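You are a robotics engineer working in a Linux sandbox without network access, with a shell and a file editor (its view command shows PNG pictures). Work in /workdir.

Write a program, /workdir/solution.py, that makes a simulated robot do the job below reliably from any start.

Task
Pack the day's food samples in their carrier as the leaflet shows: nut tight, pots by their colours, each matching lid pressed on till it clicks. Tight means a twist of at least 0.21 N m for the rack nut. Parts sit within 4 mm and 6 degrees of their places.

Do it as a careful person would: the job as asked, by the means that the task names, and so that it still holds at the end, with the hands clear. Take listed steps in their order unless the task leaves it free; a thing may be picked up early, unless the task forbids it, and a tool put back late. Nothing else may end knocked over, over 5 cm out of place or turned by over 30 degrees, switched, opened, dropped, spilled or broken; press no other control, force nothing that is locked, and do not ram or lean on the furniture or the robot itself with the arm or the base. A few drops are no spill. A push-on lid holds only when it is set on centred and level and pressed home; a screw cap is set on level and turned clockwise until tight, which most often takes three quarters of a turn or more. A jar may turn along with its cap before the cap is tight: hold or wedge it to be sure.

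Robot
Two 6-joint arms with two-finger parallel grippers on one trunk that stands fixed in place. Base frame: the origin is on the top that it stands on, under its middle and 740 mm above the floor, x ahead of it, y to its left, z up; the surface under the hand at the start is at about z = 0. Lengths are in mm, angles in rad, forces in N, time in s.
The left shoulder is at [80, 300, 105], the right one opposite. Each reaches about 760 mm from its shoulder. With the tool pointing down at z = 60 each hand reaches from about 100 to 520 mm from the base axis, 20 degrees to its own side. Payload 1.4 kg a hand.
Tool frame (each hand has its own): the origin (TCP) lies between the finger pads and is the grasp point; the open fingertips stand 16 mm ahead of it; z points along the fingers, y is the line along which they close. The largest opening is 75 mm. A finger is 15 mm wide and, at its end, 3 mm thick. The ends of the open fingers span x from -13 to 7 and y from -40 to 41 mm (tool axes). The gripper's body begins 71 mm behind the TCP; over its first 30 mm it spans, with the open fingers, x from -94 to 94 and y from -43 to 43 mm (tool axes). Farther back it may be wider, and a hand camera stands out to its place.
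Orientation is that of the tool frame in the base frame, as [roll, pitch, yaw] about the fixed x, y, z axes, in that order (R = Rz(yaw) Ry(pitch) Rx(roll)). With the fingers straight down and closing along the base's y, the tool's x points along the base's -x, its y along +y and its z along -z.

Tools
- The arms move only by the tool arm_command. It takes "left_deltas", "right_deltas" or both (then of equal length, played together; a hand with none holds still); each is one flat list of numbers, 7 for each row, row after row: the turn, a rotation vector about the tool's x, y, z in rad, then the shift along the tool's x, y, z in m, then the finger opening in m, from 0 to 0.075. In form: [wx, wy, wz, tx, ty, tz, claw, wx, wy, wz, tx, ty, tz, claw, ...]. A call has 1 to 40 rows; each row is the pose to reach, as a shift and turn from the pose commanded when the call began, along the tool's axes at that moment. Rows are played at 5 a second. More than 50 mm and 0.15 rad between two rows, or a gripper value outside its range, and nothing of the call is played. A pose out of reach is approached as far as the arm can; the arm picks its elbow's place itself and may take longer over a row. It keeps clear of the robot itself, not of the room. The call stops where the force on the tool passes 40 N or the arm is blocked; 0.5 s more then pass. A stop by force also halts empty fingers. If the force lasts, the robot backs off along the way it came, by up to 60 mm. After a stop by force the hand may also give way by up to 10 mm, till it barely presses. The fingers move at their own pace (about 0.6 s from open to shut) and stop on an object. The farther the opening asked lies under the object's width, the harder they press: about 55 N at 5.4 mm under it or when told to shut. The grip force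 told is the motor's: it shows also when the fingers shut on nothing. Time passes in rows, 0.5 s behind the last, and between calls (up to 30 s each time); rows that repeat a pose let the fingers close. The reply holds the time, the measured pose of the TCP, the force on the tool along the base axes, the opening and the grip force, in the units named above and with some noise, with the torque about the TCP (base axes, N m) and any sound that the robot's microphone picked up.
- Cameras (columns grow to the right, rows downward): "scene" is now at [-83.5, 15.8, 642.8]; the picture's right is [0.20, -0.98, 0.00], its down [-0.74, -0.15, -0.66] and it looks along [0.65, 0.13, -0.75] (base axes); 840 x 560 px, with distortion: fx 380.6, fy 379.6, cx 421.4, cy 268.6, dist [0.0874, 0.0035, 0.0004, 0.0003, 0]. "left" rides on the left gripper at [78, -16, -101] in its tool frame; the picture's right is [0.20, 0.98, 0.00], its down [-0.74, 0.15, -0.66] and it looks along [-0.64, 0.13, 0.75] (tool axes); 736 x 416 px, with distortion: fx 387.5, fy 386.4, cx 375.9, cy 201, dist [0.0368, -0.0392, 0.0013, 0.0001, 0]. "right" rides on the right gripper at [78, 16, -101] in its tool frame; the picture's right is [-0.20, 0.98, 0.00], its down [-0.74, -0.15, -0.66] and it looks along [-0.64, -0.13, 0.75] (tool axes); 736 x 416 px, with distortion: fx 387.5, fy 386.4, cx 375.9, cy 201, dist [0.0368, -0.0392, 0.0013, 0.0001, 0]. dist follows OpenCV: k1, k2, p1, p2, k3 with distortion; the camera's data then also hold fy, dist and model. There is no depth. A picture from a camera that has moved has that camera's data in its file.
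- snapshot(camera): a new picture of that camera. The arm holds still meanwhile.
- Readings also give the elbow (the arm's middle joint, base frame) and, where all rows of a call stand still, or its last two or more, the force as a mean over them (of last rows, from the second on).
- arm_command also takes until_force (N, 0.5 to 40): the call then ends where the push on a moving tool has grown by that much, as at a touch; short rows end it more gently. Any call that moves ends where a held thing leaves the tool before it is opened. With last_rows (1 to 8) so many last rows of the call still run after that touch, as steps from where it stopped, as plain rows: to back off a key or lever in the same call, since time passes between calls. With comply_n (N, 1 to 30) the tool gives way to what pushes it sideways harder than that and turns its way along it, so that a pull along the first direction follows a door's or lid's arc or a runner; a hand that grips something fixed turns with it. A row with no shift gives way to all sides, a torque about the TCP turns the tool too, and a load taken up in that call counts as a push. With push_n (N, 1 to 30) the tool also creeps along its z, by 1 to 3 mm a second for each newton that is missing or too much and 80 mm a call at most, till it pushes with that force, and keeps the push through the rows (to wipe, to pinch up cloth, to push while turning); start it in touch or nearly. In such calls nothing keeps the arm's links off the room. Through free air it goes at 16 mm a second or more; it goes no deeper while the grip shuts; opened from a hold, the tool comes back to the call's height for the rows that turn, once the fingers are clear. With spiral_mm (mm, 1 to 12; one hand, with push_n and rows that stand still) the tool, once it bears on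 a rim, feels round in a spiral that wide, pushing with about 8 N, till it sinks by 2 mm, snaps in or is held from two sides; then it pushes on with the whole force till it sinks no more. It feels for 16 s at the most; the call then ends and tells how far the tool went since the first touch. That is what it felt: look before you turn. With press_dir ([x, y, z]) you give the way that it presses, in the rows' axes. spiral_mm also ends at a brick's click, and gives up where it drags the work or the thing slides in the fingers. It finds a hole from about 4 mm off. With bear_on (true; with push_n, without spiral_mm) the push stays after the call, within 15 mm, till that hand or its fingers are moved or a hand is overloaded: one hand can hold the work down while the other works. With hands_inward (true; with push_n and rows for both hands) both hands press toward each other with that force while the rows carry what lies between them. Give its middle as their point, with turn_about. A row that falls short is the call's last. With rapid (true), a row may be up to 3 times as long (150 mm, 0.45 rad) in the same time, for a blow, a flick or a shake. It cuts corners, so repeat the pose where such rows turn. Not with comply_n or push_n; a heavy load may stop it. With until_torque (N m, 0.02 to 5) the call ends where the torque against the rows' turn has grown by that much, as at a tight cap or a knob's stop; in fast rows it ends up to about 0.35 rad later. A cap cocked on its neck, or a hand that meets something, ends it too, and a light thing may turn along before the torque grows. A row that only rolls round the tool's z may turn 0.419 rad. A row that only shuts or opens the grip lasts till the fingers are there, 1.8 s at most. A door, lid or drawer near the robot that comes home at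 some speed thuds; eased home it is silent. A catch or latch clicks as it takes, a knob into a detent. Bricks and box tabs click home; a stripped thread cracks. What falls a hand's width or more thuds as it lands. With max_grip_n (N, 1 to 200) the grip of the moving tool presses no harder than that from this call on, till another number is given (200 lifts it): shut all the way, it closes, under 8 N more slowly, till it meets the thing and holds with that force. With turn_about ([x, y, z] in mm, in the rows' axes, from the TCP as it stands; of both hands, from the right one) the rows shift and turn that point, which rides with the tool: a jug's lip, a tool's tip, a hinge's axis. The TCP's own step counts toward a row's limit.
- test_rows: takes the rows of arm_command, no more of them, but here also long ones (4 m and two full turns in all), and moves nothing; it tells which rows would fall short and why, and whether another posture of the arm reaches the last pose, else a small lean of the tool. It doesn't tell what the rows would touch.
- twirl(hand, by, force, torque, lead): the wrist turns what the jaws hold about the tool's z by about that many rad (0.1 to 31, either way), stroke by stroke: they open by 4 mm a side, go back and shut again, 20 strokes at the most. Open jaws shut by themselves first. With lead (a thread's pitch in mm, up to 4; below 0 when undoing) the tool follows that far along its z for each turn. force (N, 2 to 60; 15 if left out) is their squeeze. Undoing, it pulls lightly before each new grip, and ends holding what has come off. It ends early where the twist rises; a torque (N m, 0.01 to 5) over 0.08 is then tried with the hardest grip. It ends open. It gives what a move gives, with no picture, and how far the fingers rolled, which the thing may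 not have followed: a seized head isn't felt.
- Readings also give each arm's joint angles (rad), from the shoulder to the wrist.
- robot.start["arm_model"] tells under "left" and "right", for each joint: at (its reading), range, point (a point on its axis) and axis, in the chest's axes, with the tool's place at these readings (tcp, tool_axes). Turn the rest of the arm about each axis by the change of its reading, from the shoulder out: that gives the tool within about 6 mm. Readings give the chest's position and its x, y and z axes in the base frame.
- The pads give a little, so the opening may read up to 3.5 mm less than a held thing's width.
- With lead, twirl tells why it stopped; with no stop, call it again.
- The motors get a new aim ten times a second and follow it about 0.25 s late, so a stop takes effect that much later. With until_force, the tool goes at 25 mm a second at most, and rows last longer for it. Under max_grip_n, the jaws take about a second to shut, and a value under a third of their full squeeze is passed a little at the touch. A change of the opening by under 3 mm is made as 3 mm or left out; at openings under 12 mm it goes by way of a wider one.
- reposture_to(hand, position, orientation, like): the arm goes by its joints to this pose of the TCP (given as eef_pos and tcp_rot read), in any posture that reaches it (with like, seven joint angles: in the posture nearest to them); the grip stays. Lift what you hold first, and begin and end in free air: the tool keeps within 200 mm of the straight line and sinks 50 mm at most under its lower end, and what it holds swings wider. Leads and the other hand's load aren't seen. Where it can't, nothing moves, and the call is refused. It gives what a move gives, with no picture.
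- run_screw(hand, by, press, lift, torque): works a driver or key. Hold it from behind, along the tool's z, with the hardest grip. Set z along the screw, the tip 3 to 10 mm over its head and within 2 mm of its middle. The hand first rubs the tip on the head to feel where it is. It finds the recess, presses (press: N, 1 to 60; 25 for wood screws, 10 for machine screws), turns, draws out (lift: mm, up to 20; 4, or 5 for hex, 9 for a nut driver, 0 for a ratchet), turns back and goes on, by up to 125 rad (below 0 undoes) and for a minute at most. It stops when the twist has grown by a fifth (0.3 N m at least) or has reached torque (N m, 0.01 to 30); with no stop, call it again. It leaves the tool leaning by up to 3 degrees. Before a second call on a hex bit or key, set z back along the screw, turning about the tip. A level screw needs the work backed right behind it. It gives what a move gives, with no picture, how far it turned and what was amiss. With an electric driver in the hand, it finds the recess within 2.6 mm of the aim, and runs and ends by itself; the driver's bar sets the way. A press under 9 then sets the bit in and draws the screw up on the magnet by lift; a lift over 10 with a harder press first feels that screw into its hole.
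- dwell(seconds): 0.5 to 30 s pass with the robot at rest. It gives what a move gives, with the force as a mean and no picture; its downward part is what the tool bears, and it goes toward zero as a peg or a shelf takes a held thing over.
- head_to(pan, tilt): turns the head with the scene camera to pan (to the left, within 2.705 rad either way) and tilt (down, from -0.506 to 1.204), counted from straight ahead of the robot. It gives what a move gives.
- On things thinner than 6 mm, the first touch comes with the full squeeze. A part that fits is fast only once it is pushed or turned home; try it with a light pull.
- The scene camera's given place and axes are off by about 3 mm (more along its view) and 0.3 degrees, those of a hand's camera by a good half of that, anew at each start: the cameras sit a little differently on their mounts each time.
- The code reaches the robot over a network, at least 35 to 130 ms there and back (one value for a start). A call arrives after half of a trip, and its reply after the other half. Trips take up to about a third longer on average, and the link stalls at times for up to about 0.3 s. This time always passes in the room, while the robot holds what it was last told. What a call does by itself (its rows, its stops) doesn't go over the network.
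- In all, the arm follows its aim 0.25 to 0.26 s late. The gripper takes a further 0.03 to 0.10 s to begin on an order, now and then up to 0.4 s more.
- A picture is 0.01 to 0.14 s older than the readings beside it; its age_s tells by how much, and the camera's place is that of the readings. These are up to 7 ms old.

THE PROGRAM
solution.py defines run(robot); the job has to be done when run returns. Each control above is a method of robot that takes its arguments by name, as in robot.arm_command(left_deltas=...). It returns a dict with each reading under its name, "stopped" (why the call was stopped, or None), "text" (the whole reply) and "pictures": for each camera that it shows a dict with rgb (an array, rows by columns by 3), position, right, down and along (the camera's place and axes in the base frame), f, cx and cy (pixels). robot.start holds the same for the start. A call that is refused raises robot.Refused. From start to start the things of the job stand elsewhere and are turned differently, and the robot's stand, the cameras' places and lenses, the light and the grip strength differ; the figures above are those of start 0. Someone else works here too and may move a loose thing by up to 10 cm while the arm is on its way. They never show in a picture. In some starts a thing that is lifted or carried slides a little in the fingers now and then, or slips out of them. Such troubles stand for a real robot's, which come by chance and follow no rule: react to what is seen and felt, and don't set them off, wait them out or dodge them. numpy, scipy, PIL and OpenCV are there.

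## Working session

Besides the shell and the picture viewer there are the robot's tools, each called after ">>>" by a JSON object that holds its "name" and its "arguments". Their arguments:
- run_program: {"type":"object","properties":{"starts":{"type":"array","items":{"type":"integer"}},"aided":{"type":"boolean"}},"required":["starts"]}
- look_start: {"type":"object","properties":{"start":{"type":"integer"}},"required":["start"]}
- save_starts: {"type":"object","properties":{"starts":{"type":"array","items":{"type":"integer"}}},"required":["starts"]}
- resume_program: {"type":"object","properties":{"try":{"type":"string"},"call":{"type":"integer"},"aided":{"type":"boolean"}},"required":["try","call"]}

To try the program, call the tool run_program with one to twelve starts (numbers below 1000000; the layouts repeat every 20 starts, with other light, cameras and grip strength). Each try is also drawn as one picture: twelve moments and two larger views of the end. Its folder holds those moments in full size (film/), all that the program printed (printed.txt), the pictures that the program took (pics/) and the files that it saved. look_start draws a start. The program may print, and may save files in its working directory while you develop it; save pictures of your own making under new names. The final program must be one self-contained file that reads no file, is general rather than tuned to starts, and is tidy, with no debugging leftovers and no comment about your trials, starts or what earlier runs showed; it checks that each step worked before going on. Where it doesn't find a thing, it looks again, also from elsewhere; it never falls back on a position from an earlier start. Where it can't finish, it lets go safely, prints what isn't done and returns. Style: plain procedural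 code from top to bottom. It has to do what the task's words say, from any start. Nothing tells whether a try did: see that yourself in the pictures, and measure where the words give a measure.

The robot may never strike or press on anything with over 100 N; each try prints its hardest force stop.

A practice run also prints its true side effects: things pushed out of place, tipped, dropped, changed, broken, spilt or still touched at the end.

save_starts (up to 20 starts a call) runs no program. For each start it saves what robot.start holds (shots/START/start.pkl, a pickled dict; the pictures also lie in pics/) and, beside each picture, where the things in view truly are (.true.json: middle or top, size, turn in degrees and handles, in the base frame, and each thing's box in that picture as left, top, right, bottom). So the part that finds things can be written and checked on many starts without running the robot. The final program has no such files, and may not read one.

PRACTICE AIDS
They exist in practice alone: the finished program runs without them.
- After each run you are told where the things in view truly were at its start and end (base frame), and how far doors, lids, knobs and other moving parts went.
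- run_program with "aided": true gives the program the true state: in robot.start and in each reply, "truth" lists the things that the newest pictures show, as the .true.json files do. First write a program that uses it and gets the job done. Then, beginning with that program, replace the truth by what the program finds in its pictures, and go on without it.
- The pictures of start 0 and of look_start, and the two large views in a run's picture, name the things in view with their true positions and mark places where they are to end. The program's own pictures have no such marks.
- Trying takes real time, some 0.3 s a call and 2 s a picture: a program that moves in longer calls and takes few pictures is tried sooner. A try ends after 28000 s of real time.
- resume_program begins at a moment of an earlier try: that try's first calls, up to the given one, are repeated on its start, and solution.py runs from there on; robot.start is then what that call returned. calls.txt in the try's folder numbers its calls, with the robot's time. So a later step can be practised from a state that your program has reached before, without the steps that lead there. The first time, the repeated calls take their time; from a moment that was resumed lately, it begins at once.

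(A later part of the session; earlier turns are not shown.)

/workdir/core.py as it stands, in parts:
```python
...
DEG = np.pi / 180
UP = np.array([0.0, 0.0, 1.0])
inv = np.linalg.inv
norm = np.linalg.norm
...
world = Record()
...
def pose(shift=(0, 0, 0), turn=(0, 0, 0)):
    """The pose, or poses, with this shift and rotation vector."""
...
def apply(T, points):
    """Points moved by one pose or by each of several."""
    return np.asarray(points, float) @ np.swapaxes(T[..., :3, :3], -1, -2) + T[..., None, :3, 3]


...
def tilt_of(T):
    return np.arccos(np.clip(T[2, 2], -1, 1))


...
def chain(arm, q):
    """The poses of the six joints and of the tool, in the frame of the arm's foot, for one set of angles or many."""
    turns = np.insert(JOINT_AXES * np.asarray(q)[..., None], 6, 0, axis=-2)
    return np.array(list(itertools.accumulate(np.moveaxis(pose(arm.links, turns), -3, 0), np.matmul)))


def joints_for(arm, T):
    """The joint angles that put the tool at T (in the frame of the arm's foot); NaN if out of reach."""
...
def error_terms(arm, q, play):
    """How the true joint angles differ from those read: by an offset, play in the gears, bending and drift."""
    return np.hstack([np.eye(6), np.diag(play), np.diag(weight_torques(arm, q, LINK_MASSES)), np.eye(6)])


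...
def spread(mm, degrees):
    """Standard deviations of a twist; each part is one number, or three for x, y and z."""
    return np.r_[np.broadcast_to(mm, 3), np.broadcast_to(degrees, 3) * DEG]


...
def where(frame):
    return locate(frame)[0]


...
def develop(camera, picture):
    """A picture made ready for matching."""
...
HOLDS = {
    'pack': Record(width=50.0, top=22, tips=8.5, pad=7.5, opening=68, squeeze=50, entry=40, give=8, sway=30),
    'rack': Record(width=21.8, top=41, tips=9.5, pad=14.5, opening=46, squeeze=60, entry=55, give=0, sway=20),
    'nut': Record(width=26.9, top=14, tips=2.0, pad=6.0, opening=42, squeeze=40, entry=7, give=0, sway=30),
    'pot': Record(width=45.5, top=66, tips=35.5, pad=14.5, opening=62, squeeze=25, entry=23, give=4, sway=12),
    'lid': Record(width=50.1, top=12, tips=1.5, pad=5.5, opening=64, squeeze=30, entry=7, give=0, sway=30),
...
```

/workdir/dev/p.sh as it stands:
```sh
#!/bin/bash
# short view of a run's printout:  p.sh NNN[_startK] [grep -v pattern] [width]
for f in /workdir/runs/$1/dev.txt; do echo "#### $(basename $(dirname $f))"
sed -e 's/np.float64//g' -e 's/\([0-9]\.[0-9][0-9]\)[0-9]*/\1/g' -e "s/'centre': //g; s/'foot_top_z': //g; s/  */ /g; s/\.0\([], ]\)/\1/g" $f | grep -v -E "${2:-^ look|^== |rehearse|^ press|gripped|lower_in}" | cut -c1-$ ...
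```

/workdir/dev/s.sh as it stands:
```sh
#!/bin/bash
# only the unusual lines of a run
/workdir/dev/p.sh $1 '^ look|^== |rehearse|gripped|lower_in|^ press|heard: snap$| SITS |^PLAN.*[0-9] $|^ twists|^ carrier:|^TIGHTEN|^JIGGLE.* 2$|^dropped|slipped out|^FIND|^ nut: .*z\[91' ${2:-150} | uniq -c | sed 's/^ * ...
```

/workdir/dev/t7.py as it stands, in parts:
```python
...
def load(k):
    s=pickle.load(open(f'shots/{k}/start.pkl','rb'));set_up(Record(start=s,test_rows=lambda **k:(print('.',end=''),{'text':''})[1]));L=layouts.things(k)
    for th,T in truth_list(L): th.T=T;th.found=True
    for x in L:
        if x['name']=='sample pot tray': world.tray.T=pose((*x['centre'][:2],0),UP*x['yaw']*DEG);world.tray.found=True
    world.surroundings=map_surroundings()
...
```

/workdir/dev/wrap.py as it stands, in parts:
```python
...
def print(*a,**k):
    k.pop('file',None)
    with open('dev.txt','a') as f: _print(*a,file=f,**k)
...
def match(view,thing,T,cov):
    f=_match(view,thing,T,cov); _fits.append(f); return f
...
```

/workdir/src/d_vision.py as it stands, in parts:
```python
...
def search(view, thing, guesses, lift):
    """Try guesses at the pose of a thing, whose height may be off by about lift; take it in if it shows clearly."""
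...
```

```bash
cd /workdir && cat dev/s.sh >/dev/null; for k in 40 44 46 47 51; do dev/p.sh 041_start$k '^ look|^== |rehearse|gripped|lower_in|^ press|heard: snap$| SITS |^PLAN.*[0-9] $|^ twists|^ carrier:|^TIGHTEN|^JIGGLE.* 2$|^ nut: .*z\[91' 170 | uniq -c | sed 's/^ *1 //' | head -50; done; grep -c DROP runs/041*/dev.txt
```

```text
#### 041_start40
DROP red pot row 7 of 40 at [ 415. -249. 35.]
dropped
the red pot slipped out
FIND red pot
 red pot: true [381, -261] z[4, 70] yaw -92 tilt 0 est [ 383.6 -257.8 4. ] yaw 150.3
NOTICED ['green pot']
the green pot has moved
DROP green pot row 18 of 40 at [292. -85. 76.]
dropped
the green pot slipped out
FIND green pot
 green pot: true [235, -91] z[-1, 62] yaw 164 tilt 82 est [ 242.3 -123.3 25.7] yaw -152.6
DROP blue pot row 11 of 28 at [ 297. -124. 72.]
dropped
the blue pot slipped out
FIND blue pot
 blue pot: true [236, -171] z[-4, 64] yaw -73 tilt 83 est [ 268.9 -158.8 26.8] yaw 100.5
PLAN blue pot right open 62 lean -55 shift 3 z55 pick r199 h -16 put r238 h-125 cost 4.6 tip 0 top 116 RELAY
PLAN green pot left open 62 lean -55 shift 8 z58 pick r407 h -17 put r457 h-113 cost 13.7 tip 0 top 100 RELAY
the green pot has gone
FIND green pot
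 green pot: true [235, -91] z[-1, 62] yaw 164 tilt 82 est [ 243. -123.7 25.7] yaw -153.4
PLAN green pot left open 62 lean -55 shift 8 z58 pick r405 h -18 put r458 h-104 cost 15.9 tip 0 top 100 RELAY
the green pot has gone
FIND green pot
 green pot: true [235, -91] z[-1, 62] yaw 164 tilt 82 est [ 241.9 -124.3 25.7] yaw -149.9
PLAN green pot right open 62 lean -110 shift 3 z52 pick r286 h-134 put r222 h 0 cost 16.4 tip 4 top 95 RELAY
 placed [-4.7 0.9 2.9] tilt 2.1 NOT SEATED green pot: true [255, -162] z[-3, 55] yaw -53 tilt 91
PLAN green pot right open 62 lean -55 shift 3 z55 pick r216 h -2 put r239 h-116 cost 4.7 tip 0 top 94 RELAY
JIGGLE green lid 4
STUCK green lid
 green lid: true [237, 98] z[96, 110] yaw 42 tilt 1 est [237.8 97.4 97.1] yaw -73.8
JIGGLE blue lid 4
JIGGLE yellow lid 4
The carrier is packed.
END calls 664 t 1870.2 cpu 330
#### 041_start44
NOTICED ['nut']
the nut has moved
DROP green pot row 7 of 22 at [ 396. -184. 44.]
dropped
the green pot slipped out
FIND green pot
 green pot: true [373, -171] z[1, 52] yaw -159 tilt 90 est [ 388.5 -198.5 27.2] yaw -160.3
DROP red pot row 8 of 29 at [ 395. -266. 66.]
dropped
the red pot slipped out
FIND red pot
 red pot: true [389, -298] z[4, 70] yaw -84 tilt 0 est [ 393.2 -292.8 4.1] yaw 146.8
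PLAN green pot right open 62 lean -90 shift 10 z53 pick r346 h -94 put r338 h -0 cost 14.4 tip 0 top 66 RELAY
 placed [-3.6 0.2 1.6] tilt 3.3 NOT SEATED green pot: true [412, -304] z[1, 52] yaw -90 tilt 90
PLAN green pot right open 62 lean -45 shift 2 z55 pick r334 h 0 put r199 h 105 cost 3.3 tip 0 top 94 RELAY
The carrier is packed.
END calls 535 t 1389.5 cpu 171
#### 041_start46
DROP blue pot row 11 of 26 at [ 246. -152. 49.]
dropped
the blue pot slipped out
FIND blue pot
 blue pot: true [188, -218] z[-3, 62] yaw -62 tilt 84 est [ 215.1 -201.8 23. ] yaw 108.9
PLAN blue pot right open 62 lean -110 shift 3 z52 pick r133 h 0 put r264 h 0 cost 14.6 tip 0 top 65 RELAY
 placed [-2.7 -0.7 4.9] tilt 1.2 NOT SEATED blue pot: true [338, -289] z[-3, 55] yaw -88 tilt 91
PLAN blue pot right open 62 lean -55 shift 3 z55 pick r256 h -1 put r167 h 105 cost 2.7 tip 0 top 91 RELAY
The carrier is packed.
END calls 525 t 1374.4 cpu 168
#### 041_start47
 [80 arm_command t=248] stopped in row 5 (left hand): the held thing left the tool; the commanded pose is now the measured one | stopped in row 5 (left hand): the held th
stopped in row 5 (left hand): the held thing left the tool; the commanded pose is now the measured one
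the cold pack 2 slipped out
FIND cold pack 2
 cold pack 2: true [302, 217] z[4, 26] yaw -89 tilt 0 est [307.3 216.5 4.5] yaw 90.6
JIGGLE nut 4
DROP red pot row 8 of 40 at [ 355. -332. 45.]
dropped
the red pot slipped out
FIND red pot
 red pot: true [370, -348] z[4, 70] yaw -90 tilt 0 est [ 372.6 -348.6 3.8] yaw 141.2
DROP yellow pot row 9 of 36 at [ 297. -345. 35.]
dropped
the yellow pot slipped out
FIND yellow pot
 yellow pot: true [274, -352] z[4, 70] yaw -58 tilt 0 est [ 277. -354.1 4.9] yaw 135.5
JIGGLE yellow pot 4
STUCK yellow pot
 yellow pot: true [375, -68] z[39, 128] yaw -104 tilt 44 est [373. -54.9 41.9] yaw 89.7
the yellow pot did not stay
FIND yellow pot
the yellow pot is nowhere to be seen
FIND yellow pot
the yellow pot is nowhere to be seen
FIND yellow pot
the yellow pot is nowhere to be seen
FIND yellow pot
the yellow pot is nowhere to be seen
Not done: the pots, the lids
END calls 616 t 2038.2 cpu 294
#### 041_start51
 [95 arm_command t=268] stopped in row 9 (left hand): the held thing left the tool; the commanded pose is now the measured one | stopped in row 9 (left hand): the held th
stopped in row 9 (left hand): the held thing left the tool; the commanded pose is now the measured one
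the rack slipped out
FIND rack
 rack: true [425, 353] z[12, 53] yaw -85 tilt 0 est [431.6 354.7 11.6] yaw 94.6
DROP blue pot row 8 of 38 at [250. -60. 34.]
dropped
the blue pot slipped out
FIND blue pot
 blue pot: true [234, -91] z[4, 70] yaw -89 tilt 0 est [241.4 -90.8 4.3] yaw 163.1
DROP red pot row 11 of 29 at [ 375. -101. 43.]
dropped
the red pot slipped out
FIND red pot
 red pot: true [360, -105] z[1, 52] yaw -151 tilt 90 est [ 380.8 -132.5 27.7] yaw -150.1
PLAN red pot right open 62 lean -90 shift 4 z53 pick r365 h -98 put r246 h -0 cost 12.8 tip 0 top 60 RELAY
PLAN red pot right open 62 lean -45 shift 2 z55 pick r242 h 0 put r276 h 102 cost 4.5 tip 0 top 91 RELAY
The carrier is packed.
END calls 538 t 1488.4 cpu 207
runs/041_start40/dev.txt:3
runs/041_start41/dev.txt:2
runs/041_start42/dev.txt:0
runs/041_start43/dev.txt:1
runs/041_start44/dev.txt:2
runs/041_start45/dev.txt:1
runs/041_start46/dev.txt:1
runs/041_start47/dev.txt:2
runs/041_start48/dev.txt:3
runs/041_start49/dev.txt:1
runs/041_start50/dev.txt:1
runs/041_start51/dev.txt:2
```

```bash
cd /workdir && dev/p.sh 041_start47 '^== |^ press' 190 | awk '/DROP yellow/{f=1} f' | head -50; grep -n "" runs/041_start47/calls.txt | sed -n '1,3p'
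```

```text
DROP yellow pot row 9 of 36 at [ 297. -345. 35.]
dropped
the yellow pot slipped out
 look 341 scene: carrier 0.79/0.4 0,0 | rack 0.97/0.7 0,0 | rlid 1.00/1 0,0 | blid 0.98/1 0,0 | glid 0.98/1 0,0 | ylid 1.00/1 0,0 | rpot 0.82/1 0,0 | bpot 0.70/1 0,0 | gpot 0.74/1 0,0 | nut 
FIND yellow pot
 look 344 scene: carrier 0.78/0.4 0,0 | rack 0.97/0.7 0,0 | rlid 1.00/1 0,0 | blid 0.98/1 0,0 | glid 0.98/1 0,0 | ylid 0.98/1 0,0 | rpot 0.82/1 0,0 | bpot 0.69/1 0,0 | gpot 0.76/1 0,0 | nut 
 look search scene yellow pot True ['0.63/1.0', '0.57/1.0', '0.56/1.0']
 look 346 right: blid 1.00/0.5 0.6,0.1 | gpot 0.79/1 1.3,0.2 | ypot 0.87/0.8 11.2,1.6 | ptray 0.91/0.5 0.5,0.1
 yellow pot: true [274, -352] z[4, 70] yaw -58 tilt 0 est [ 277. -354.1 4.9] yaw 135.5
PLAN yellow pot right open 62 lean -5 shift 0 z52 pick r223 h -15 put r393 h-109 cost 1.2 tip 0 top 138 
 look 348 right: blid 0.89/0.4 0.6,0.1 | ylid 0.87/1 3.3,0.5 | gpot 0.85/1 1.7,0.3 | ypot 0.80/1 1.5,1 | ptray 0.91/0.3 0.1,0.1
 look 350 right: rlid 0.95/0.3 0.6,0.1 | blid 1.00/0.3 0.2,0 | ylid 0.96/0.9 0.2,0 | gpot 0.75/0.9 0.3,0.1 | ypot 0.84/1 0.4,0.2
 rehearse at 38: track [-0.3 0.8 0.1] miss [-0. 0.7 0.4] rot [-0.2 -0.4 0.4] trim [-0. -1. -6. 3. 1. 5.]
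 look 352 right: rlid 0.89/0.3 0.2,0 | ylid 1.00/0.8 0.2,0 | gpot 0.75/0.6 0.3,0 | ypot 0.86/1 0.1,0.1
 rehearse at 0: track [ 0.9 -0.1 0.7] miss [ 0.9 -0. 0.7] rot [-0. -0.2 -0.1] trim [ 2. -1. -2. 3. 3. 6.]
 gripped 44.2
 look 355 right: rack 0.98/0.2 1.2,0.1 | blid 1.00/0.3 0.1,0 | glid 0.55/0.3 6.4,1.8 | !!gpot 0.00/0.5 0,0 | !!ypot 0.27/0.9 0,0 | ptray 0.96/0.3 0.6,0.1
 look search right green pot False ['0.26/0.2', '0.18/0.2', '0.03/0.6']
 look 357 right: rack 0.90/0.2 1.9,0.2 | blid 0.98/0.7 0.3,0.1 | ypot 0.57/0.6 30.5,6.8 | nut 0.83/0.5 0.2,0 | ptray 0.77/0.3 0.1,0.0
 rehearse at 35: track [ 3. 8.3 10.3] miss [ 0.3 4.6 -16.9] rot [-3.3 -2.8 0.4] trim [-1. 11. 11. 1. 23. 6.]
 look 359 right: rack 0.89/0.3 2.6,0.1 | blid 0.91/0.7 2.3,0.3 | !!gpot 0.00/0.4 0,0 | !!ypot 0.46/0.7 0,0 | nut 0.83/0.3 0.7,0.1 | ptray 0.81/0.2 0.5,0.1
 look search right green pot False ['0.00/0.3']
 rehearse at 35: track [ -4. -3.2 -12. ] miss [ -3.8 -5.5 -11.8] rot [-2.2 0.5 -0.7] trim [-2. 8. -5. 10. 7. -3.]
 look 361 right: rack 1.00/0.3 0.4,0 | blid 0.83/0.8 0.1,0 | !!gpot 0.00/0.3 0,0 | !!ypot 0.41/0.8 0,0 | nut 0.77/0.4 0,0 | ptray 0.81/0.2 0.3,0.1
 look search right green pot False []
 rehearse at 35: track [-3.7 -2.6 -8.9] miss [-3.5 -2.6 -9.2] rot [-1.5 1. 0.1] trim [ -0. 1. -14. 8. -3. -1.]
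 look 363 right: rack 1.00/0.3 0.7,0.1 | blid 0.95/0.9 0.2,0 | !!ypot 0.40/0.9 0,0 | nut 0.85/0.5 0.2,0 | ptray 0.86/0.3 0.1,0.0
 rehearse at 28: track [ 1.3 -0.4 1.3] miss [ 0.8 -0.2 1.3] rot [-0.3 0. 0.3] trim [-1. -9. 6. -4. -7. 5.]
 lower_in left 11.8 off [-5.6 10.6 11.8]
JIGGLE yellow pot 2
 lower_in left 9.2 off [-5.6 12.7 9.2]
JIGGLE yellow pot 4
 lower_in left 10 off [-5.4 11.3 10. ]
STUCK yellow pot
 yellow pot: true [375, -68] z[39, 128] yaw -104 tilt 44 est [373. -54.9 41.9] yaw 89.7
 look 371 right: rack 0.98/0.3 1,0.1 | blid 0.67/0.9 0.2,0 | !!gpot 0.01/0.5 0,0 | !!ypot 0.35/0.9 0,0 | nut 0.76/0.5 0,0 | ptray 0.81/0.2 0.1,0.0
 look search right green pot False []
 look 373 right: rack 1.00/0.3 0.4,0 | blid 0.73/0.9 0.2,0 | !!gpot 0.00/0.3 0,0 | !!ypot 0.39/0.9 0,0 | nut 0.82/0.5 0.1,0 | ptray 0.76/0.2 0.3,0.1
 look search right green pot False []
 rehearse at 35: track [-1.3 1.2 -3.4] miss [-1.1 0.9 -3.5] rot [-0.3 0.3 -0.2] trim [-1. -6. -9. 2. -9. -3.]
 look 375 right: rack 1.00/0.3 0.2,0 | blid 0.75/0.9 0.1,0 | !!ypot 0.39/0.9 0,0 | nut 0.85/0.5 0.1,0 | ptray 0.78/0.3 0,0.0
 rehearse at 28: track [-0.4 0.3 0.2] miss [-0.3 0.1 0.3] rot [ 0.2 -0.1 0.4] trim [ -0. -4. -12. 5. -6. 5.]
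 lower_in left -3.3 off [-1.9 0.1 -3.3]
 look 382 right: rack 0.89/0.3 0.4,0.1 | blid 0.83/0.9 0.3,0 | !!gpot 0.00/0.5 0,0 | !!ypot 0.18/0.9 0,0 | nut 0.91/0.6 0.1,0 | ptray 0.90/0.4 3.9,0.9
 look 384 right: carrier 0.76/0.3 0.4,0.1 | rack 0.76/0.4 0.1,0.1 | rlid 0.92/0.4 0.3,0 | blid 0.97/1 0,0 | glid 0.68/0.9 5.8,1 | rpot 0.90/0.6 0.1,0.1 | bpot 0.80/0.3 0.1,0.1 | !!gpot 0.08/
 look 386 right: carrier 0.84/0.3 0.5,0.1 | rack 0.77/0.5 0.2,0 | blid 1.00/0.3 0.2,0 | bpot 0.83/0.8 0,0 | !!ypot 0.24/0.9 0,0.0
 look 388 right: rack 0.84/0.4 0.4,0.1 | rlid 1.00/1 0.2,0 | blid 0.95/0.3 0.1,0 | glid 0.71/0.6 0.2,0.1 | ylid 0.98/1 1.3,0.1 | rpot 0.77/0.8 0.2,0.1 | bpot 0.85/0.3 0,0 | !!gpot 0.07/0.9 0
the yellow pot did not stay
 look 389 scene: carrier 0.80/0.3 0,0 | rack 0.98/0.4 0,0 | rlid 1.00/1 0,0 | blid 1.00/0.6 0,0 | glid 0.67/0.2 0,0 | ylid 1.00/1 0,0 | rpot 0.86/1 0,0 | bpot 0.70/0.9 0,0 | !!gpot 0.09/1 0,
 look search scene green pot False ['0.28/1.0', '0.26/1.0', '0.26/1.0']
1:1 1.1 s reposture_to
2:2 4.3 s arm_command
3:3 5.3 s reposture_to
```

```bash
cd /workdir && python3 dev/v.py 041_start47 352 355 357 361 | tail -2; sed -n '352,357p' runs/041_start47/calls.txt
```

```text
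357 {'rack': True, 'blue lid': True, 'yellow pot': True, 'nut': True, 'pot tray': True}
361 {'rack': True, 'blue lid': True, 'green pot': False, 'yellow pot': False, 'nut': True, 'pot tray': True}
352 977.8 s snapshot
353 980.4 s arm_command
354 988.8 s arm_command
355 988.8 s snapshot
356 992.9 s arm_command
357 992.9 s snapshot
```

View /workdir/v/m.png

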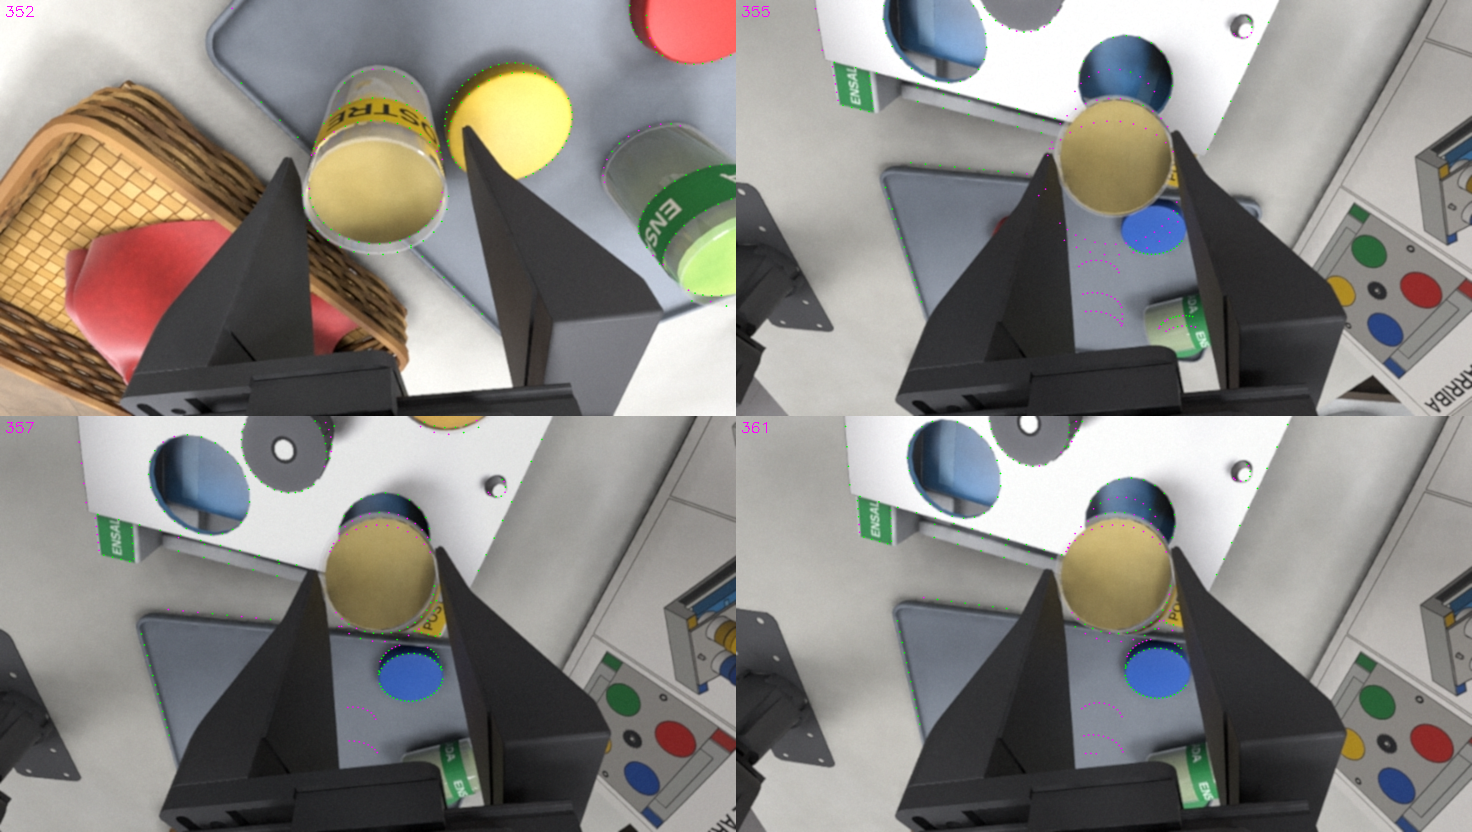

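```bash
cd /workdir && cat > dev/t36.py <<'E'
import re,glob,collections,numpy as np
short={'cold pack 1':'pack1','cold pack 2':'pack2'}
out=collections.defaultdict(list)
for f in sorted(glob.glob('runs/0[2-4]*/dev.txt')):
    L=open(f).read().split('\n');name=None
    for i,l in enumerate(L):
        m=re.match(r'PLAN (.*?) (left|right) open',l)
        if m:name=m.group(1)
        if l.strip().startswith('gripped') and name:
            for l2 in L[i+1:i+6]:
                if l2.startswith('DROP') or 'slipped' in l2: break
                if re.match(r'\s*look \d+ (left|right)',l2):
                    w=name.split()
                    key=(w[0][0]+w[1]) if w[-1] in('pot','lid') else None
                    kind=w[-1] if w[-1] in ('pot','lid','nut','rack') else 'pack'
                    if key is None: key=kind if kind!='pack' else r'\w*'+w[-1]
                    m=re.search(r'(!!)?\b'+key+r' ([\d.]+)/([\d.]+) ([\d.]+),([\d.]+)',l2)
                    if m: out[kind].append((float(m.group(4)),float(m.group(5)),bool(m.group(1)),f[5:-8],l2.split()[1]))
                    break
for k,v in out.items():
    a=np.array([x[0] for x in v]);print(k,len(v),np.percentile(a,[50,90,95,99]).round(1),[x for x in v if x[0]>5 or x[2]][:25])
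E
python3 dev/t36.py; grep -m2 -A3 "look 355" runs/041_start47/dev.txt | cut -c1-200; sed -n 1,60p dev/wrap.py
```

```text
pack 175 [0.5 0.9 1.6 2.3] [(5.7, 6.5, False, '034_start104', '60')]
rack 81 [0.4 1.  1.4 4.9] [(5.1, 2.3, False, '030_start47', '109')]
nut 71 [0.6 1.2 3.4 5.2] [(5.5, 9.1, False, '030_start41', '144'), (5.1, 0.4, False, '041_start50', '130')]
pot 277 [0.7 1.5 3.4 5.8] [(5.8, 0.6, False, '024_start4', '333'), (5.1, 0.4, False, '030_start47', '292'), (0.0, 0.0, True, '031_start37', '347'), (0.0, 0.0, True, '032_start42', '319'), (5.4, 6.7, False, '032_start42', '387'), (5.5, 0.6, False, '032_start42', '549'), (5.8, 0.2, False, '033_start119', '273'), (0.0, 0.0, True, '034_start108', '290'), (0.0, 0.0, True, '034_start112', '272'), (6.1, 0.3, False, '034_start114', '264'), (6.0, 1.9, False, '041_start41', '268'), (7.2, 0.8, False, '041_start46', '264'), (0.0, 0.0, True, '041_start47', '355')]
lid 277 [0.8 1.6 1.9 3. ] [(0.0, 0.0, True, '024_start33', '857'), (0.0, 0.0, True, '024_start33', '924'), (0.0, 0.0, True, '024_start33', '987'), (0.0, 0.0, True, '024_start33', '1046'), (0.0, 0.0, True, '024_start33', '1292'), (0.0, 0.0, True, '024_start33', '1412'), (0.0, 0.0, True, '024_start33', '1475'), (0.0, 0.0, True, '024_start33', '1530'), (0.0, 0.0, True, '024_start7', '407'), (0.0, 0.0, True, '027_start12', '429'), (0.0, 0.0, True, '027_start33', '368'), (0.0, 0.0, True, '029_start34', '377'), (0.0, 0.0, True, '030_start47', '447'), (0.0, 0.0, True, '031_start37', '436'), (0.0, 0.0, True, '033_start102', '390'), (0.0, 0.0, True, '033_start107', '381')]
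  look 355 right: rack 0.98/0.2 1.2,0.1 | blid 1.00/0.3 0.1,0.0 | glid 0.55/0.3 6.4,1.8 | !!gpot 0.00/0.5 0.0,0.0 | !!ypot 0.27/0.9 0.0,0.0 | ptray 0.96/0.3 0.6,0.1
  look search right green pot False ['0.26/0.2', '0.18/0.2', '0.03/0.6']
  look 357 right: rack 0.90/0.2 1.9,0.2 | blid 0.98/0.7 0.3,0.1 | ypot 0.57/0.6 30.5,6.8 | nut 0.83/0.5 0.2,0.0 | ptray 0.77/0.3 0.1,0.0
    rehearse at 35: track [ 3.   8.3 10.3] miss [  0.3   4.6 -16.9] rot [-3.3 -2.8  0.4] trim [-1. 11. 11.  1. 23.  6.]


# ======================= DEV ONLY =======================
import pickle as _pk, time as _tm, traceback as _tb, os as _os
np.set_printoptions(precision=2, suppress=True, linewidth=220)
_print=print
def print(*a,**k):
    k.pop('file',None)
    with open('dev.txt','a') as f: _print(*a,file=f,**k)
def _err(): print(_tb.format_exc());_print(_tb.format_exc()[-700:])
_FOOD={'lentil':'red','omelette':'blue','salad':'green','custard':'yellow'}
class _Proxy:
    def __init__(s, robot, n=0): s.r=robot; s.start=robot.start; s.Refused=robot.Refused; s.n=n; s.truth=robot.start.get('truth'); s.clock=0; s.log=[]
    def __getattr__(s, name):
        def call(**k):
            r=getattr(s.r,name)(**k); s.n+=1; s.clock=r.get('clock',s.clock)
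            if r.get('truth'): s.truth=r['truth']
            s.log.append((s.n,name,k,{a:b for a,b in r.items() if a not in('pictures',)}))
            extra=[l for l in r['text'].split('\n') if l.strip() and not any(l.startswith(p) for p in('clock','left_','right_','chest','head pan','left joints allow','right joints allow','stops so far'))]
            if name not in('snapshot','test_rows') and (extra or r.get('stopped')): print('   [%d %s t=%.0f]'%(s.n,name,s.clock),r.get('stopped'),'|',' / '.join(extra)[:400])
            return r
        return call
def _state():
    return _pk.dumps({k:v for k,v in vars(world).items() if k!='robot'})
def checkpoint(tag=''):
    open('state_%03d.pkl'%world.robot.n,'wb').write(_state()); print('== checkpoint',world.robot.n,tag,'t=%.0f'%world.robot.clock,'cpu %.0f'%_tm.process_time())
_follow,_look,_develop=follow,look,develop
_fits=[]
_match=match
def match(view,thing,T,cov):
    f=_match(view,thing,T,cov); _fits.append(f); return f
def follow(view,thing):
    _fits.clear(); T0=relate(thing,view.camera)[0]; r=_follow(view,thing)
    if r is not None:
        f=max([f for f in _fits if f] or [None],key=lambda f:f.merit if f else 0); d=twist_of(inv(T0)@relate(thing,view.camera)[0])
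        view.note=getattr(view,'note',[])+['%s%s %.2f/%.1f %.1f,%.1f'%('' if r else '!!',''.join(w[0] if i<len(thing.name.split())-1 else w for i,w in enumerate(thing.name.split())),f.merit if f else 0,f.share if f else 0,norm(d[:3]),norm(d[3:5 if thing.kind in('pot','lid','nut') else 6])/DEG)]
    return r
def develop(camera,picture):
    _pk.dump((_state(),camera.name,{k:v for k,v in picture.items() if k!='rgb'}),open('look_%03d.pkl'%world.robot.n,'wb'))
    return _develop(camera,picture)
_take_in=take_in
def take_in(v):
    v=_take_in(v); print('  look %d %s:'%(world.robot.n,v.camera.name),' | '.join(getattr(v,'note',[]))); return v
def truth_of(thing):
    best=None
    for t in world.robot.truth or []:
        n=t['name'];nm={'sample carrier':'carrier','pot rack':'rack','rack nut':'nut','cold pack':'cold pack'}.get(n)
        if n.endswith('sample pot'): nm=_FOOD[n.split()[0]]+' pot'
        if n.endswith('pot lid'): nm=n.split()[0]+' lid'
        if nm and thing.name.startswith(nm) and (best is None or norm(t['centre'][:2]-where(thing)[:2,3])<norm(best['centre'][:2]-where(thing)[:2,3])): best=t
    return best and {k:best[k] for k in('centre','yaw','tilt','foot_top_z')}
def resume_from(robot,path):
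    vars(world).clear(); vars(world).update(_pk.load(open(path,'rb'))); vars(world).setdefault('failures',[]); world.robot=robot; robot.n=int(path[-7:-4])
def finish(robot):
    _pk.dump(robot.log,open('log.pkl','wb')); print('END calls',robot.n,'t',robot.clock,'cpu %.0f'%_tm.process_time())
```

```bash
cd /workdir && cat > dev/t37.py <<'E'
import sys,pickle;sys.path.insert(0,'.')
from core import *
np.set_printoptions(precision=1,suppress=True,linewidth=200)
d='runs/041_start47/'
st=pickle.loads(pickle.load(open(d+'look_352.pkl','rb'))[0]);vars(world).update(st)
log={n:(name,k,r) for n,name,k,r in pickle.load(open(d+'log.pkl','rb'))}
arm=world.right;pot=world.pots['yellow'];g=where(world.pots['green'])[:3,3]
print('green',g,'yellow',where(pot)[:3,3], arm.trim*1e3)
G=inv(where(arm))@where(pot)
rows=np.array(log[354][1]['right_deltas']).reshape(-1,7)
C=chain(arm,arm.command)[6]
for r in rows:
    T=C@pose(r[3:6]*1e3,r[:3]);q=joints_for(arm,T)-arm.trim
    W=where(arm.parent)@chain(arm,q+error_terms(arm,q,arm.play)@arm.errors)[6]@G
    print(W[:3,3],'d',round(norm(W[:2,3]-g[:2])),'tilt',round(tilt_of(W)/DEG,1),(q).round(2)*100)
for n in(353,354):print(log[n][2]['text'][:900])
print([ (t['name'],t['centre'],t.get('tilt')) for t in log[355][2]['truth'] if 'pot' in t['name']])
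E
python3 dev/t37.py | cut -c1-420 | grep -v "^left_\|^chest\|^head"
```

```text
green [ 376.1 -270.     4.4] yellow [ 276.  -353.1    4.5] [ 1.6 -1.  -2.   2.9  3.3  5.7]
[ 279.2 -354.    23.8] d 128 tilt 1.5 [-28.   9. 170. 145.  -3.  15.]
[ 278.8 -353.9   35.8] d 128 tilt 1.5 [-28.   8. 167. 150.  -3.  15.]
[ 278.5 -353.9   42.9] d 129 tilt 1.5 [-28.   7. 164. 152.  -3.  15.]
[ 282.2 -353.6   35.6] d 126 tilt 1.0 [-27.  13. 162. 153.  -3.  17.]
[ 288.2 -351.8   35.5] d 120 tilt 1.0 [-26.  15. 160. 153.  -3.  18.]
[ 294.8 -347.7   35.6] d 112 tilt 0.7 [-26.  17. 158. 153.  -4.  20.]
[ 300.8 -345.2   35.5] d 106 tilt 0.7 [-25.  19. 156. 153.  -4.  22.]
[ 307.  -341.5   35.5] d 99 tilt 0.7 [-23.  21. 153. 154.  -5.  25.]
[ 313.4 -336.6   35.4] d 91 tilt 0.8 [-22.  22. 151. 154.  -5.  29.]
[ 319.7 -330.5   48. ] d 83 tilt 0.8 [-20.  23. 145. 159.  -5.  33.]
[ 323.5 -327.    66.1] d 78 tilt 0.8 [-19.  24. 137. 166.  -6.  36.]
[ 326.  -323.2   84.3] d 73 tilt 0.8 [-18.  25. 129. 174.  -6.  38.]
[ 332.1 -314.7   84.2] d 63 tilt 0.9 [-15.  26. 127. 174.  -6.  43.]
[ 338.  -305.1   84.1] d 52 tilt 0.9 [-13.  28. 125. 174.  -7.  49.]
[ 343.5 -294.4   84.1] d 41 tilt 1.0 [-10.  29. 124. 174.  -7.  55.]
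[ 348.5 -282.8   84.1] d 30 tilt 1.0 [ -7.  30. 123. 174.  -8.  62.]
[ 353.1 -270.2   84. ] d 23 tilt 1.0 [ -4.  31. 121. 174.  -8.  69.]
[ 357. -257.   84.] d 23 tilt 1.1 [ -0.  31. 120. 174.  -9.  76.]
[ 367.2 -243.    82.9] d 28 tilt 0.4 [  3.  32. 120. 171.  -9.  84.]
[ 369.8 -228.4   82.9] d 42 tilt 0.5 [  7.  33. 119. 171. -10.  91.]
[ 371.8 -213.7   83. ] d 56 tilt 0.5 [ 11.  33. 118. 170. -10.  99.]
[ 373.1 -198.8   83. ] d 71 tilt 0.5 [ 14.  33. 118. 170. -11. 106.]
[ 373.8 -184.    83. ] d 86 tilt 0.6 [ 18.  34. 118. 169. -11. 114.]
[ 374.1 -169.5   83. ] d 101 tilt 0.6 [ 22.  34. 117. 169. -11. 121.]
[ 373.9 -155.4   82.8] d 115 tilt 0.6 [ 25.  34. 117. 168. -11. 128.]
[ 373.5 -141.8   82.8] d 128 tilt 0.7 [ 29.  35. 116. 168. -12. 135.]
[ 373.  -129.    82.8] d 141 tilt 0.7 [ 32.  35. 116. 167. -12. 142.]
[ 372.5 -116.9   82.8] d 153 tilt 0.7 [ 35.  36. 115. 167. -12. 147.]
[ 372.2 -105.8   82.8] d 164 tilt 0.7 [ 38.  37. 113. 167. -12. 153.]
[372.3 -95.7  82.7] d 174 tilt 0.7 [ 41.  38. 112. 167. -12. 157.]
[372.8 -86.7  82.7] d 183 tilt 0.7 [ 43.  39. 110. 167. -12. 161.]
[374.1 -78.8  82.6] d 191 tilt 0.8 [ 45.  40. 108. 167. -12. 164.]
[369.9 -75.3  82.4] d 195 tilt 1.3 [ 46.  42. 106. 170. -12. 167.]
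[372.9 -70.1  82.2] d 200 tilt 1.3 [ 47.  44. 103. 171. -12. 168.]
[376.7 -66.2  82.1] d 204 tilt 1.3 [ 47.  46. 100. 172. -12. 169.]
[376.7 -66.2  82.1] d 204 tilt 1.3 [ 47.  46. 100. 172. -12. 169.]
[376.7 -66.2  82.1] d 204 tilt 1.3 [ 47.  46. 100. 172. -12. 169.]
[379.2 -70.9  84.2] d 199 tilt 0.2 [ 47.  45. 101. 171. -10. 168.]
clock: 980.4
right_eef_pos: [274.0, -349.7, 58.4]
right_tcp_rot: [3.136, -0.126, 2.71]
right_force: [-0.2, -0.2, 0.2]
right_mean force: [-0.3, 0.35, -0.06]
right_ft_torque: [0.0, 0.0, -0.02]
right_width: 44.2
right_finger_force: 24.7
right_joint angles: [-0.278, 0.12, 0.0, 1.997, 1.15, 1.546, 0.154]
right_elbow: [110.0, -313.9, 367.1]
right joints allow a turn about the tool's z of: [1.92, -2.269]
clock: 988.8
right_eef_pos: [371.0, -74.3, 135.3]
right_tcp_rot: [-3.089, -0.094, 1.923]
right_force: [-1.4, -0.4, -1.3]
right_ft_torque: [0.0, 0.08, 0.03]
right_width: 43.4
right_finger_force: 23.1
right_joint angles: [0.471, 0.445, 0.0, 1.258, 1.478, 1.471, 1.684]
right_elbow: [178.9, -239.0, 343.1]
right joints allow a turn about the tool's z of: [0.349, -0.698]
[('pot rack', [338.0, -23.0, 71.0], 0), ('lentil sample pot', [300.0, 23.0, 65.0], 0), ('omelette sample pot', [389.0, 10.0, 65.0], 0), ('salad sample pot', [456.0, -297.0, 26.0], 90), ('custard sample pot', [379.0, -90.0, 93.0], 33), ('red pot lid', [309.0, -228.0, 10.0], 0), ('blue pot lid', [413.0, -199.0, 10.0], 0), ('green pot lid', [462.0, -345.0, 10.0], 0), ('yellow pot lid', [311.0, -311.0, 10.0], 0), ('sampl
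```

```bash
cd /workdir && for x in "031_start37 347" "032_start42 319" "034_start108 290" "034_start112 272"; do set -- $x; echo "## $1"; grep -A7 "look $2 " runs/$1/dev.txt | sed -e 's/\(look [0-9]* [a-z]*:\).*\(| [!]*.pot [^|]*\)\(| [!]*.pot [^|]*\)\?\(| [!]*.pot [^|]*\)\?\(| [!]*.pot [^|]*\)\?.*/&/' | python3 -c "
import sys,re
for l in sys.stdin:
    m=re.match(r'\s*(look \d+ \w+):',l)
    print((m.group(1)+' '+' | '.join(re.findall(r'!*\wpot [^|\n]*',l))) if m else l.strip()[:150])"; done
python3 - <<'E'
import pickle,glob,numpy as np,re
# true slide of held pots: height of the pot's middle under the TCP at first look after the carry
for d in sorted(glob.glob('/workdir/runs/0[34]*')):
    try: log=pickle.load(open(d+'/log.pkl','rb'))
    except Exception: continue
    for n,name,k,r in log:
        if name!='snapshot' or not r.get('truth'): continue
        for h in('left','right'):
            if k['camera']==h and 41<r[h+'_width']<47 and r[h+'_finger_force']>10:
                p=np.array(r[h+'_eef_pos'])
                for t in r['truth']:
                    if t['name'].endswith('sample pot') and np.linalg.norm(np.array(t['centre'])-p)<60 and p[2]>120:
                        dz=p[2]-t['centre'][2]
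                        if dz>33 or t['tilt']>9: print(d[-12:],n,t['name'],round(dz),t['tilt'],r[h+'_width'])
E
```

```text
## 031_start37
look 347 right rpot 0.70/0.8 0.6,0.2  | !!gpot 0.44/0.8 0.0,0.0 
look 349 right rpot 0.77/0.8 0.5,0.2  | gpot 0.62/0.8 2.2,1.3 
rehearse at 35: track [-0.   1.5 -2. ] miss [ 0.8  1.6 -2.9] rot [ 0.6 -1.1  0. ] trim [ 1. -1. -7.  3.  4.  2.]
look 351 right rpot 0.73/0.8 0.4,0.1  | gpot 0.62/0.9 0.1,0.1 
rehearse at 28: track [0.4 0.8 0.7] miss [0.4 1.  0.8] rot [ 0.1 -0.3 -0.1] trim [-4. -2. -2.  0. -2. -4.]
lower_in left 22.1 off [-0.9 -2.9 22.1]
JIGGLE green pot 2
== checkpoint 352 jiggle t=1027 cpu 102
## 032_start42
look 319 left !!bpot 0.30/0.9 0.0,0.0
look 321 left !!bpot 0.24/0.8 0.0,0.0 
rehearse at 35: track [-2.9  1.5  0. ] miss [-3.1  1.5  0.1] rot [-0.1  0.5  0.1] trim [-2.  2. -9. -4. -4.  3.]
look 323 left !!bpot 0.33/0.9 0.0,0.0
rehearse at 28: track [-1.9  0.3 14.6] miss [-1.7  0.6 14.8] rot [ 0.  -0.8 -0.2] trim [ -1.  18.  11. -24.   1.  -1.]
look 325 left !!bpot 0.26/0.9 0.0,0.0
rehearse at 28: track [ 2.6 -1.  15.5] miss [ 2.8 -1.3 15.8] rot [-1.2 -2.  -0.2] trim [ -0.  34.  27. -31.  -3.  -2.]
look 327 left !!bpot 0.30/0.9 0.0,0.0
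## 034_start108
look 290 right rpot 0.80/0.7 0.4,0.1  | !!bpot 0.37/0.9 0.0,0.0 
look search right red lid True ['1.00/1.0', '1.00/1.0', '1.00/1.0']
NOTICED ['red lid']
look 292 right rpot 0.82/0.9 0.3,0.0  | bpot 0.84/0.7 26.5,2.1 
rehearse at 35: track [-0.9  1.2  0.8] miss [  0.4  -0.4 -25.7] rot [0.9 1.7 0.1] trim [-2. -2. -4.  0. -4.  1.]
look 294 right rpot 0.79/0.7 0.3,0.0  | bpot 0.83/0.9 0.3,0.2 
rehearse at 35: track [-0.2  0.7  1. ] miss [0.1 0.5 1. ] rot [ 0.4 -0.2 -0. ] trim [-2.  2. -6.  2. -1.  2.]
look 296 right rpot 0.81/0.7 0.0,0.0  | bpot 0.85/0.9 0.0,0.0 
## 034_start112
look 272 right !!rpot 0.48/0.8 0.0,0.0 
look 274 right rpot 0.50/0.7 0.4,0.3 
rehearse at 35: track [ -2.    0.4 -14.2] miss [ -1.9   0.8 -14.5] rot [-1.4  0.9  0.5] trim [  2. -23.  -3. -15.   6.   4.]
look 276 right !!rpot 0.48/0.8 0.0,0.0 
rehearse at 35: track [-1.3  0.7 -0.9] miss [-1.3  0.6 -0.9] rot [-0.4  0.   0. ] trim [  0. -21.  -8. -16.   4.   5.]
look 278 right rpot 0.54/0.8 0.2,0.2 
rehearse at 28: track [ 0.6  0.7 -0.3] miss [ 0.1  0.1 -0. ] rot [ 0.2 -0.1  0.1] trim [  0. -24.  -3. -17.   8.   5.]
lower_in left 0.2 off [-0.3 -1.   0.2]Traceback (most recent call last):
  File "<stdin>", line 9, in <module>
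KeyError: 'left_width'
```

```bash
cd /workdir && cp -r src /tmp/src_ctx11a && cat > dev/t38.py <<'E'
import sys,pickle,time;sys.path.insert(0,'.')
from core import *
import core
from PIL import Image
import glob
np.set_printoptions(precision=1,suppress=True,linewidth=200)
def load(run,n):
    st,cam,pic=pickle.load(open(f'runs/{run}/look_{n:03d}.pkl','rb'));vars(world).clear();vars(world).update(pickle.loads(st))
    f=glob.glob(f'runs/{run}/pics/{n:03d}_{cam}.*g')[0];pic['rgb']=np.array(Image.open(f).convert('RGB'))
    camera=world.scene if cam=='scene' else getattr(world,cam).camera
    return develop(camera,pic)
def truth(run,n,kind):
    for m,name,k,r in pickle.load(open(f'runs/{run}/log.pkl','rb')):
        if m==n: return r.get('truth') or []
if __name__=='__main__':
  for run,n in [('041_start47',355),('041_start47',361),('032_start42',319),('034_start108',290),('034_start112',272),('031_start37',347),('027_start12',429),('029_start34',377),('030_start47',447),('031_start37',436),('033_start102',390),('033_start107',381)]:
    view=load(run,n);arm=view.camera.parent;thing=arm.held;hold=HOLDS[thing.kind];t0=time.time()
    pad=pose((0,0,16.5-hold.pad));res=[]
    for slide,swing in itertools.product(np.linspace(0,hold.top-hold.tips-4,3),np.arange(-45,46,15)):
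        T=inv(where(view.camera))@where(arm)@pad@pose(turn=(0,swing*DEG,0))@inv(pad)@thing.T@pose(-slide*UP)
        fit=match(view,thing,T,np.diag(spread((3,3,4),(3.5,3.5,3))**2))
        if fit: 
            W=where(view.camera)@fit.T
            res.append((round(fit.merit,2),round(fit.share,1),int(slide),int(swing),apply(W,[(0,0,hold.top/2)])[0].round().tolist(),round(tilt_of(W)/DEG)))
    res.sort(reverse=True)
    c=apply(where(thing),[(0,0,hold.top/2)])[0]
    tr=min(truth(run,n,0),key=lambda t:norm(np.array(t.get('centre',(1e3,0,0)))-c),default={})
    print(run,n,thing.name,'est',c,'true',tr.get('centre'),tr.get('tilt'),'%.1fs'%(time.time()-t0))
    for r in res[:3]:print('   ',*r)
E
python3 dev/t38.py
```

```text
Traceback (most recent call last):
  File "/workdir/dev/t38.py", line 17, in <module>
    view=load(run,n);arm=view.camera.parent;thing=arm.held;hold=HOLDS[thing.kind];t0=time.time()
  File "/workdir/dev/t38.py", line 9, in load
    f=glob.glob(f'runs/{run}/pics/{n:03d}_{cam}.*g')[0];pic['rgb']=np.array(Image.open(f).convert('RGB'))
      ~~~~~~~~~~~~~~~~~~~~~~~~~~~~~~~~~~~~~~~~~~~~~~^^^
IndexError: list index out of range
```

```bash
cd /workdir && ls runs/041_start47/pics | sed -n '100,103p'; grep -n "pics" dev/*.py | head -5
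```

```text
140_left.png
142_left.json
142_left.png
144_left.json
dev/c1.py:8:    for t in json.load(open(f'shots/{k}/pics/000_scene.true.json'))['things']:
dev/layouts.py:4:    for f in sorted(glob.glob(f'/workdir/shots/{k}/pics/*.true.json')):
dev/t1.py:36:    for th,T in truth_list(json.load(open(f'shots/{k}/pics/000_scene.true.json'))['things']):
dev/t2.py:11:    tr=truth_list(json.load(open(f'shots/{k}/pics/000_scene.true.json'))['things'])
dev/t30.py:7:    pic=json.load(open(f'/workdir/runs/035_start131/pics/{n:03d}_left.json'));pic['rgb']=np.array(Image.open(f'/workdir/runs/035_start131/pics/{n:03d}_left.png').convert('RGB'))
```

```bash
cd /workdir && cat dev/v.py | head -20; ls runs/041_start47/pics | grep "^35"; sed -n 1,14p dev/t34.py
```

```text
"""v.py RUN call call ... : replay the look of these calls offline and draw the outlines -> v/m.png"""
import sys,glob; sys.path.insert(0,'/workdir/dev'); sys.path.insert(0,'/workdir')
from t1 import *
from PIL import Image
def rundir(run): return glob.glob('/workdir/runs/%s*'%run)[0]
def load_look(run,n):
    d=rundir(run);looks=sorted(glob.glob(d+'/look_*.pkl'),key=lambda f:int(f.split('_')[-1][:-4]));pics=sorted(glob.glob(d+'/pics/*.png'),key=lambda f:int(f.split('/')[-1].split('_')[0]))
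    f=pics[len(pics)-len(looks)+looks.index(d+'/look_%03d.pkl'%n)]
    st,cam,pic=pickle.load(open(d+'/look_%03d.pkl'%n,'rb'));assert cam in f,f
    vars(world).clear();vars(world).update(pickle.loads(st));pic['rgb']=np.array(Image.open(f).convert('RGB'))
    for t in world.things: vars(t).setdefault('sure',True);vars(t).setdefault('not_at',[])
    world.robot=Record(snapshot=lambda camera:{'pictures':{cam:pic}})
    return world.scene if cam=='scene' else getattr(world,cam).camera
def sheet(ims,cols=2,out='/workdir/v/m.png'):
    h=max(i.shape[0] for i in ims);w=max(i.shape[1] for i in ims);W=np.zeros((h*((len(ims)+cols-1)//cols),w*min(cols,len(ims)),3),np.uint8)
    for k,i in enumerate(ims): W[k//cols*h:k//cols*h+i.shape[0],k%cols*w:k%cols*w+i.shape[1]]=i
    cv2.imwrite(out,W[...,::-1])
if __name__=='__main__':
    ims=[];crop=None;args=sys.argv[2:]
    if args[0].startswith('c'): crop=list(map(int,args[0][1:].split(',')));args=args[1:]
350_right.json
350_right.png
354_right.json
354_right.png
356_right.json
356_right.png
359_right.json
359_right.png
"""search of lying pots offline"""
import sys,re; sys.path.insert(0,'/workdir/dev'); sys.path.insert(0,'/workdir')
from t33 import *
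import multiprocessing as mp
fits=[];_m=core.match
def match(*a): f=_m(*a);fits.append(f);return f
core.match=match
def one(case):
    run,c,a,b,P=case;out=[];ims=[]
    for n in looks(run,a,b):
        cam=load_look(run,n);v=take_picture(cam);p=apply(inv(where(cam)),[np.add(P,(2,5,0))])[0];u=project(v,p)
        H,W=v.image.shape[:2];r=int(387*60/p[2]) if p[2]>50 else 999
        if not(r<u[0]<W-r and r*.6<u[1]<H-r*.6) or hidden(np.array([P],float),where(cam)[:3,3],v.arms,5)[0]: continue
        if cam is world.scene and any('scene' in o for o in out): continue
```

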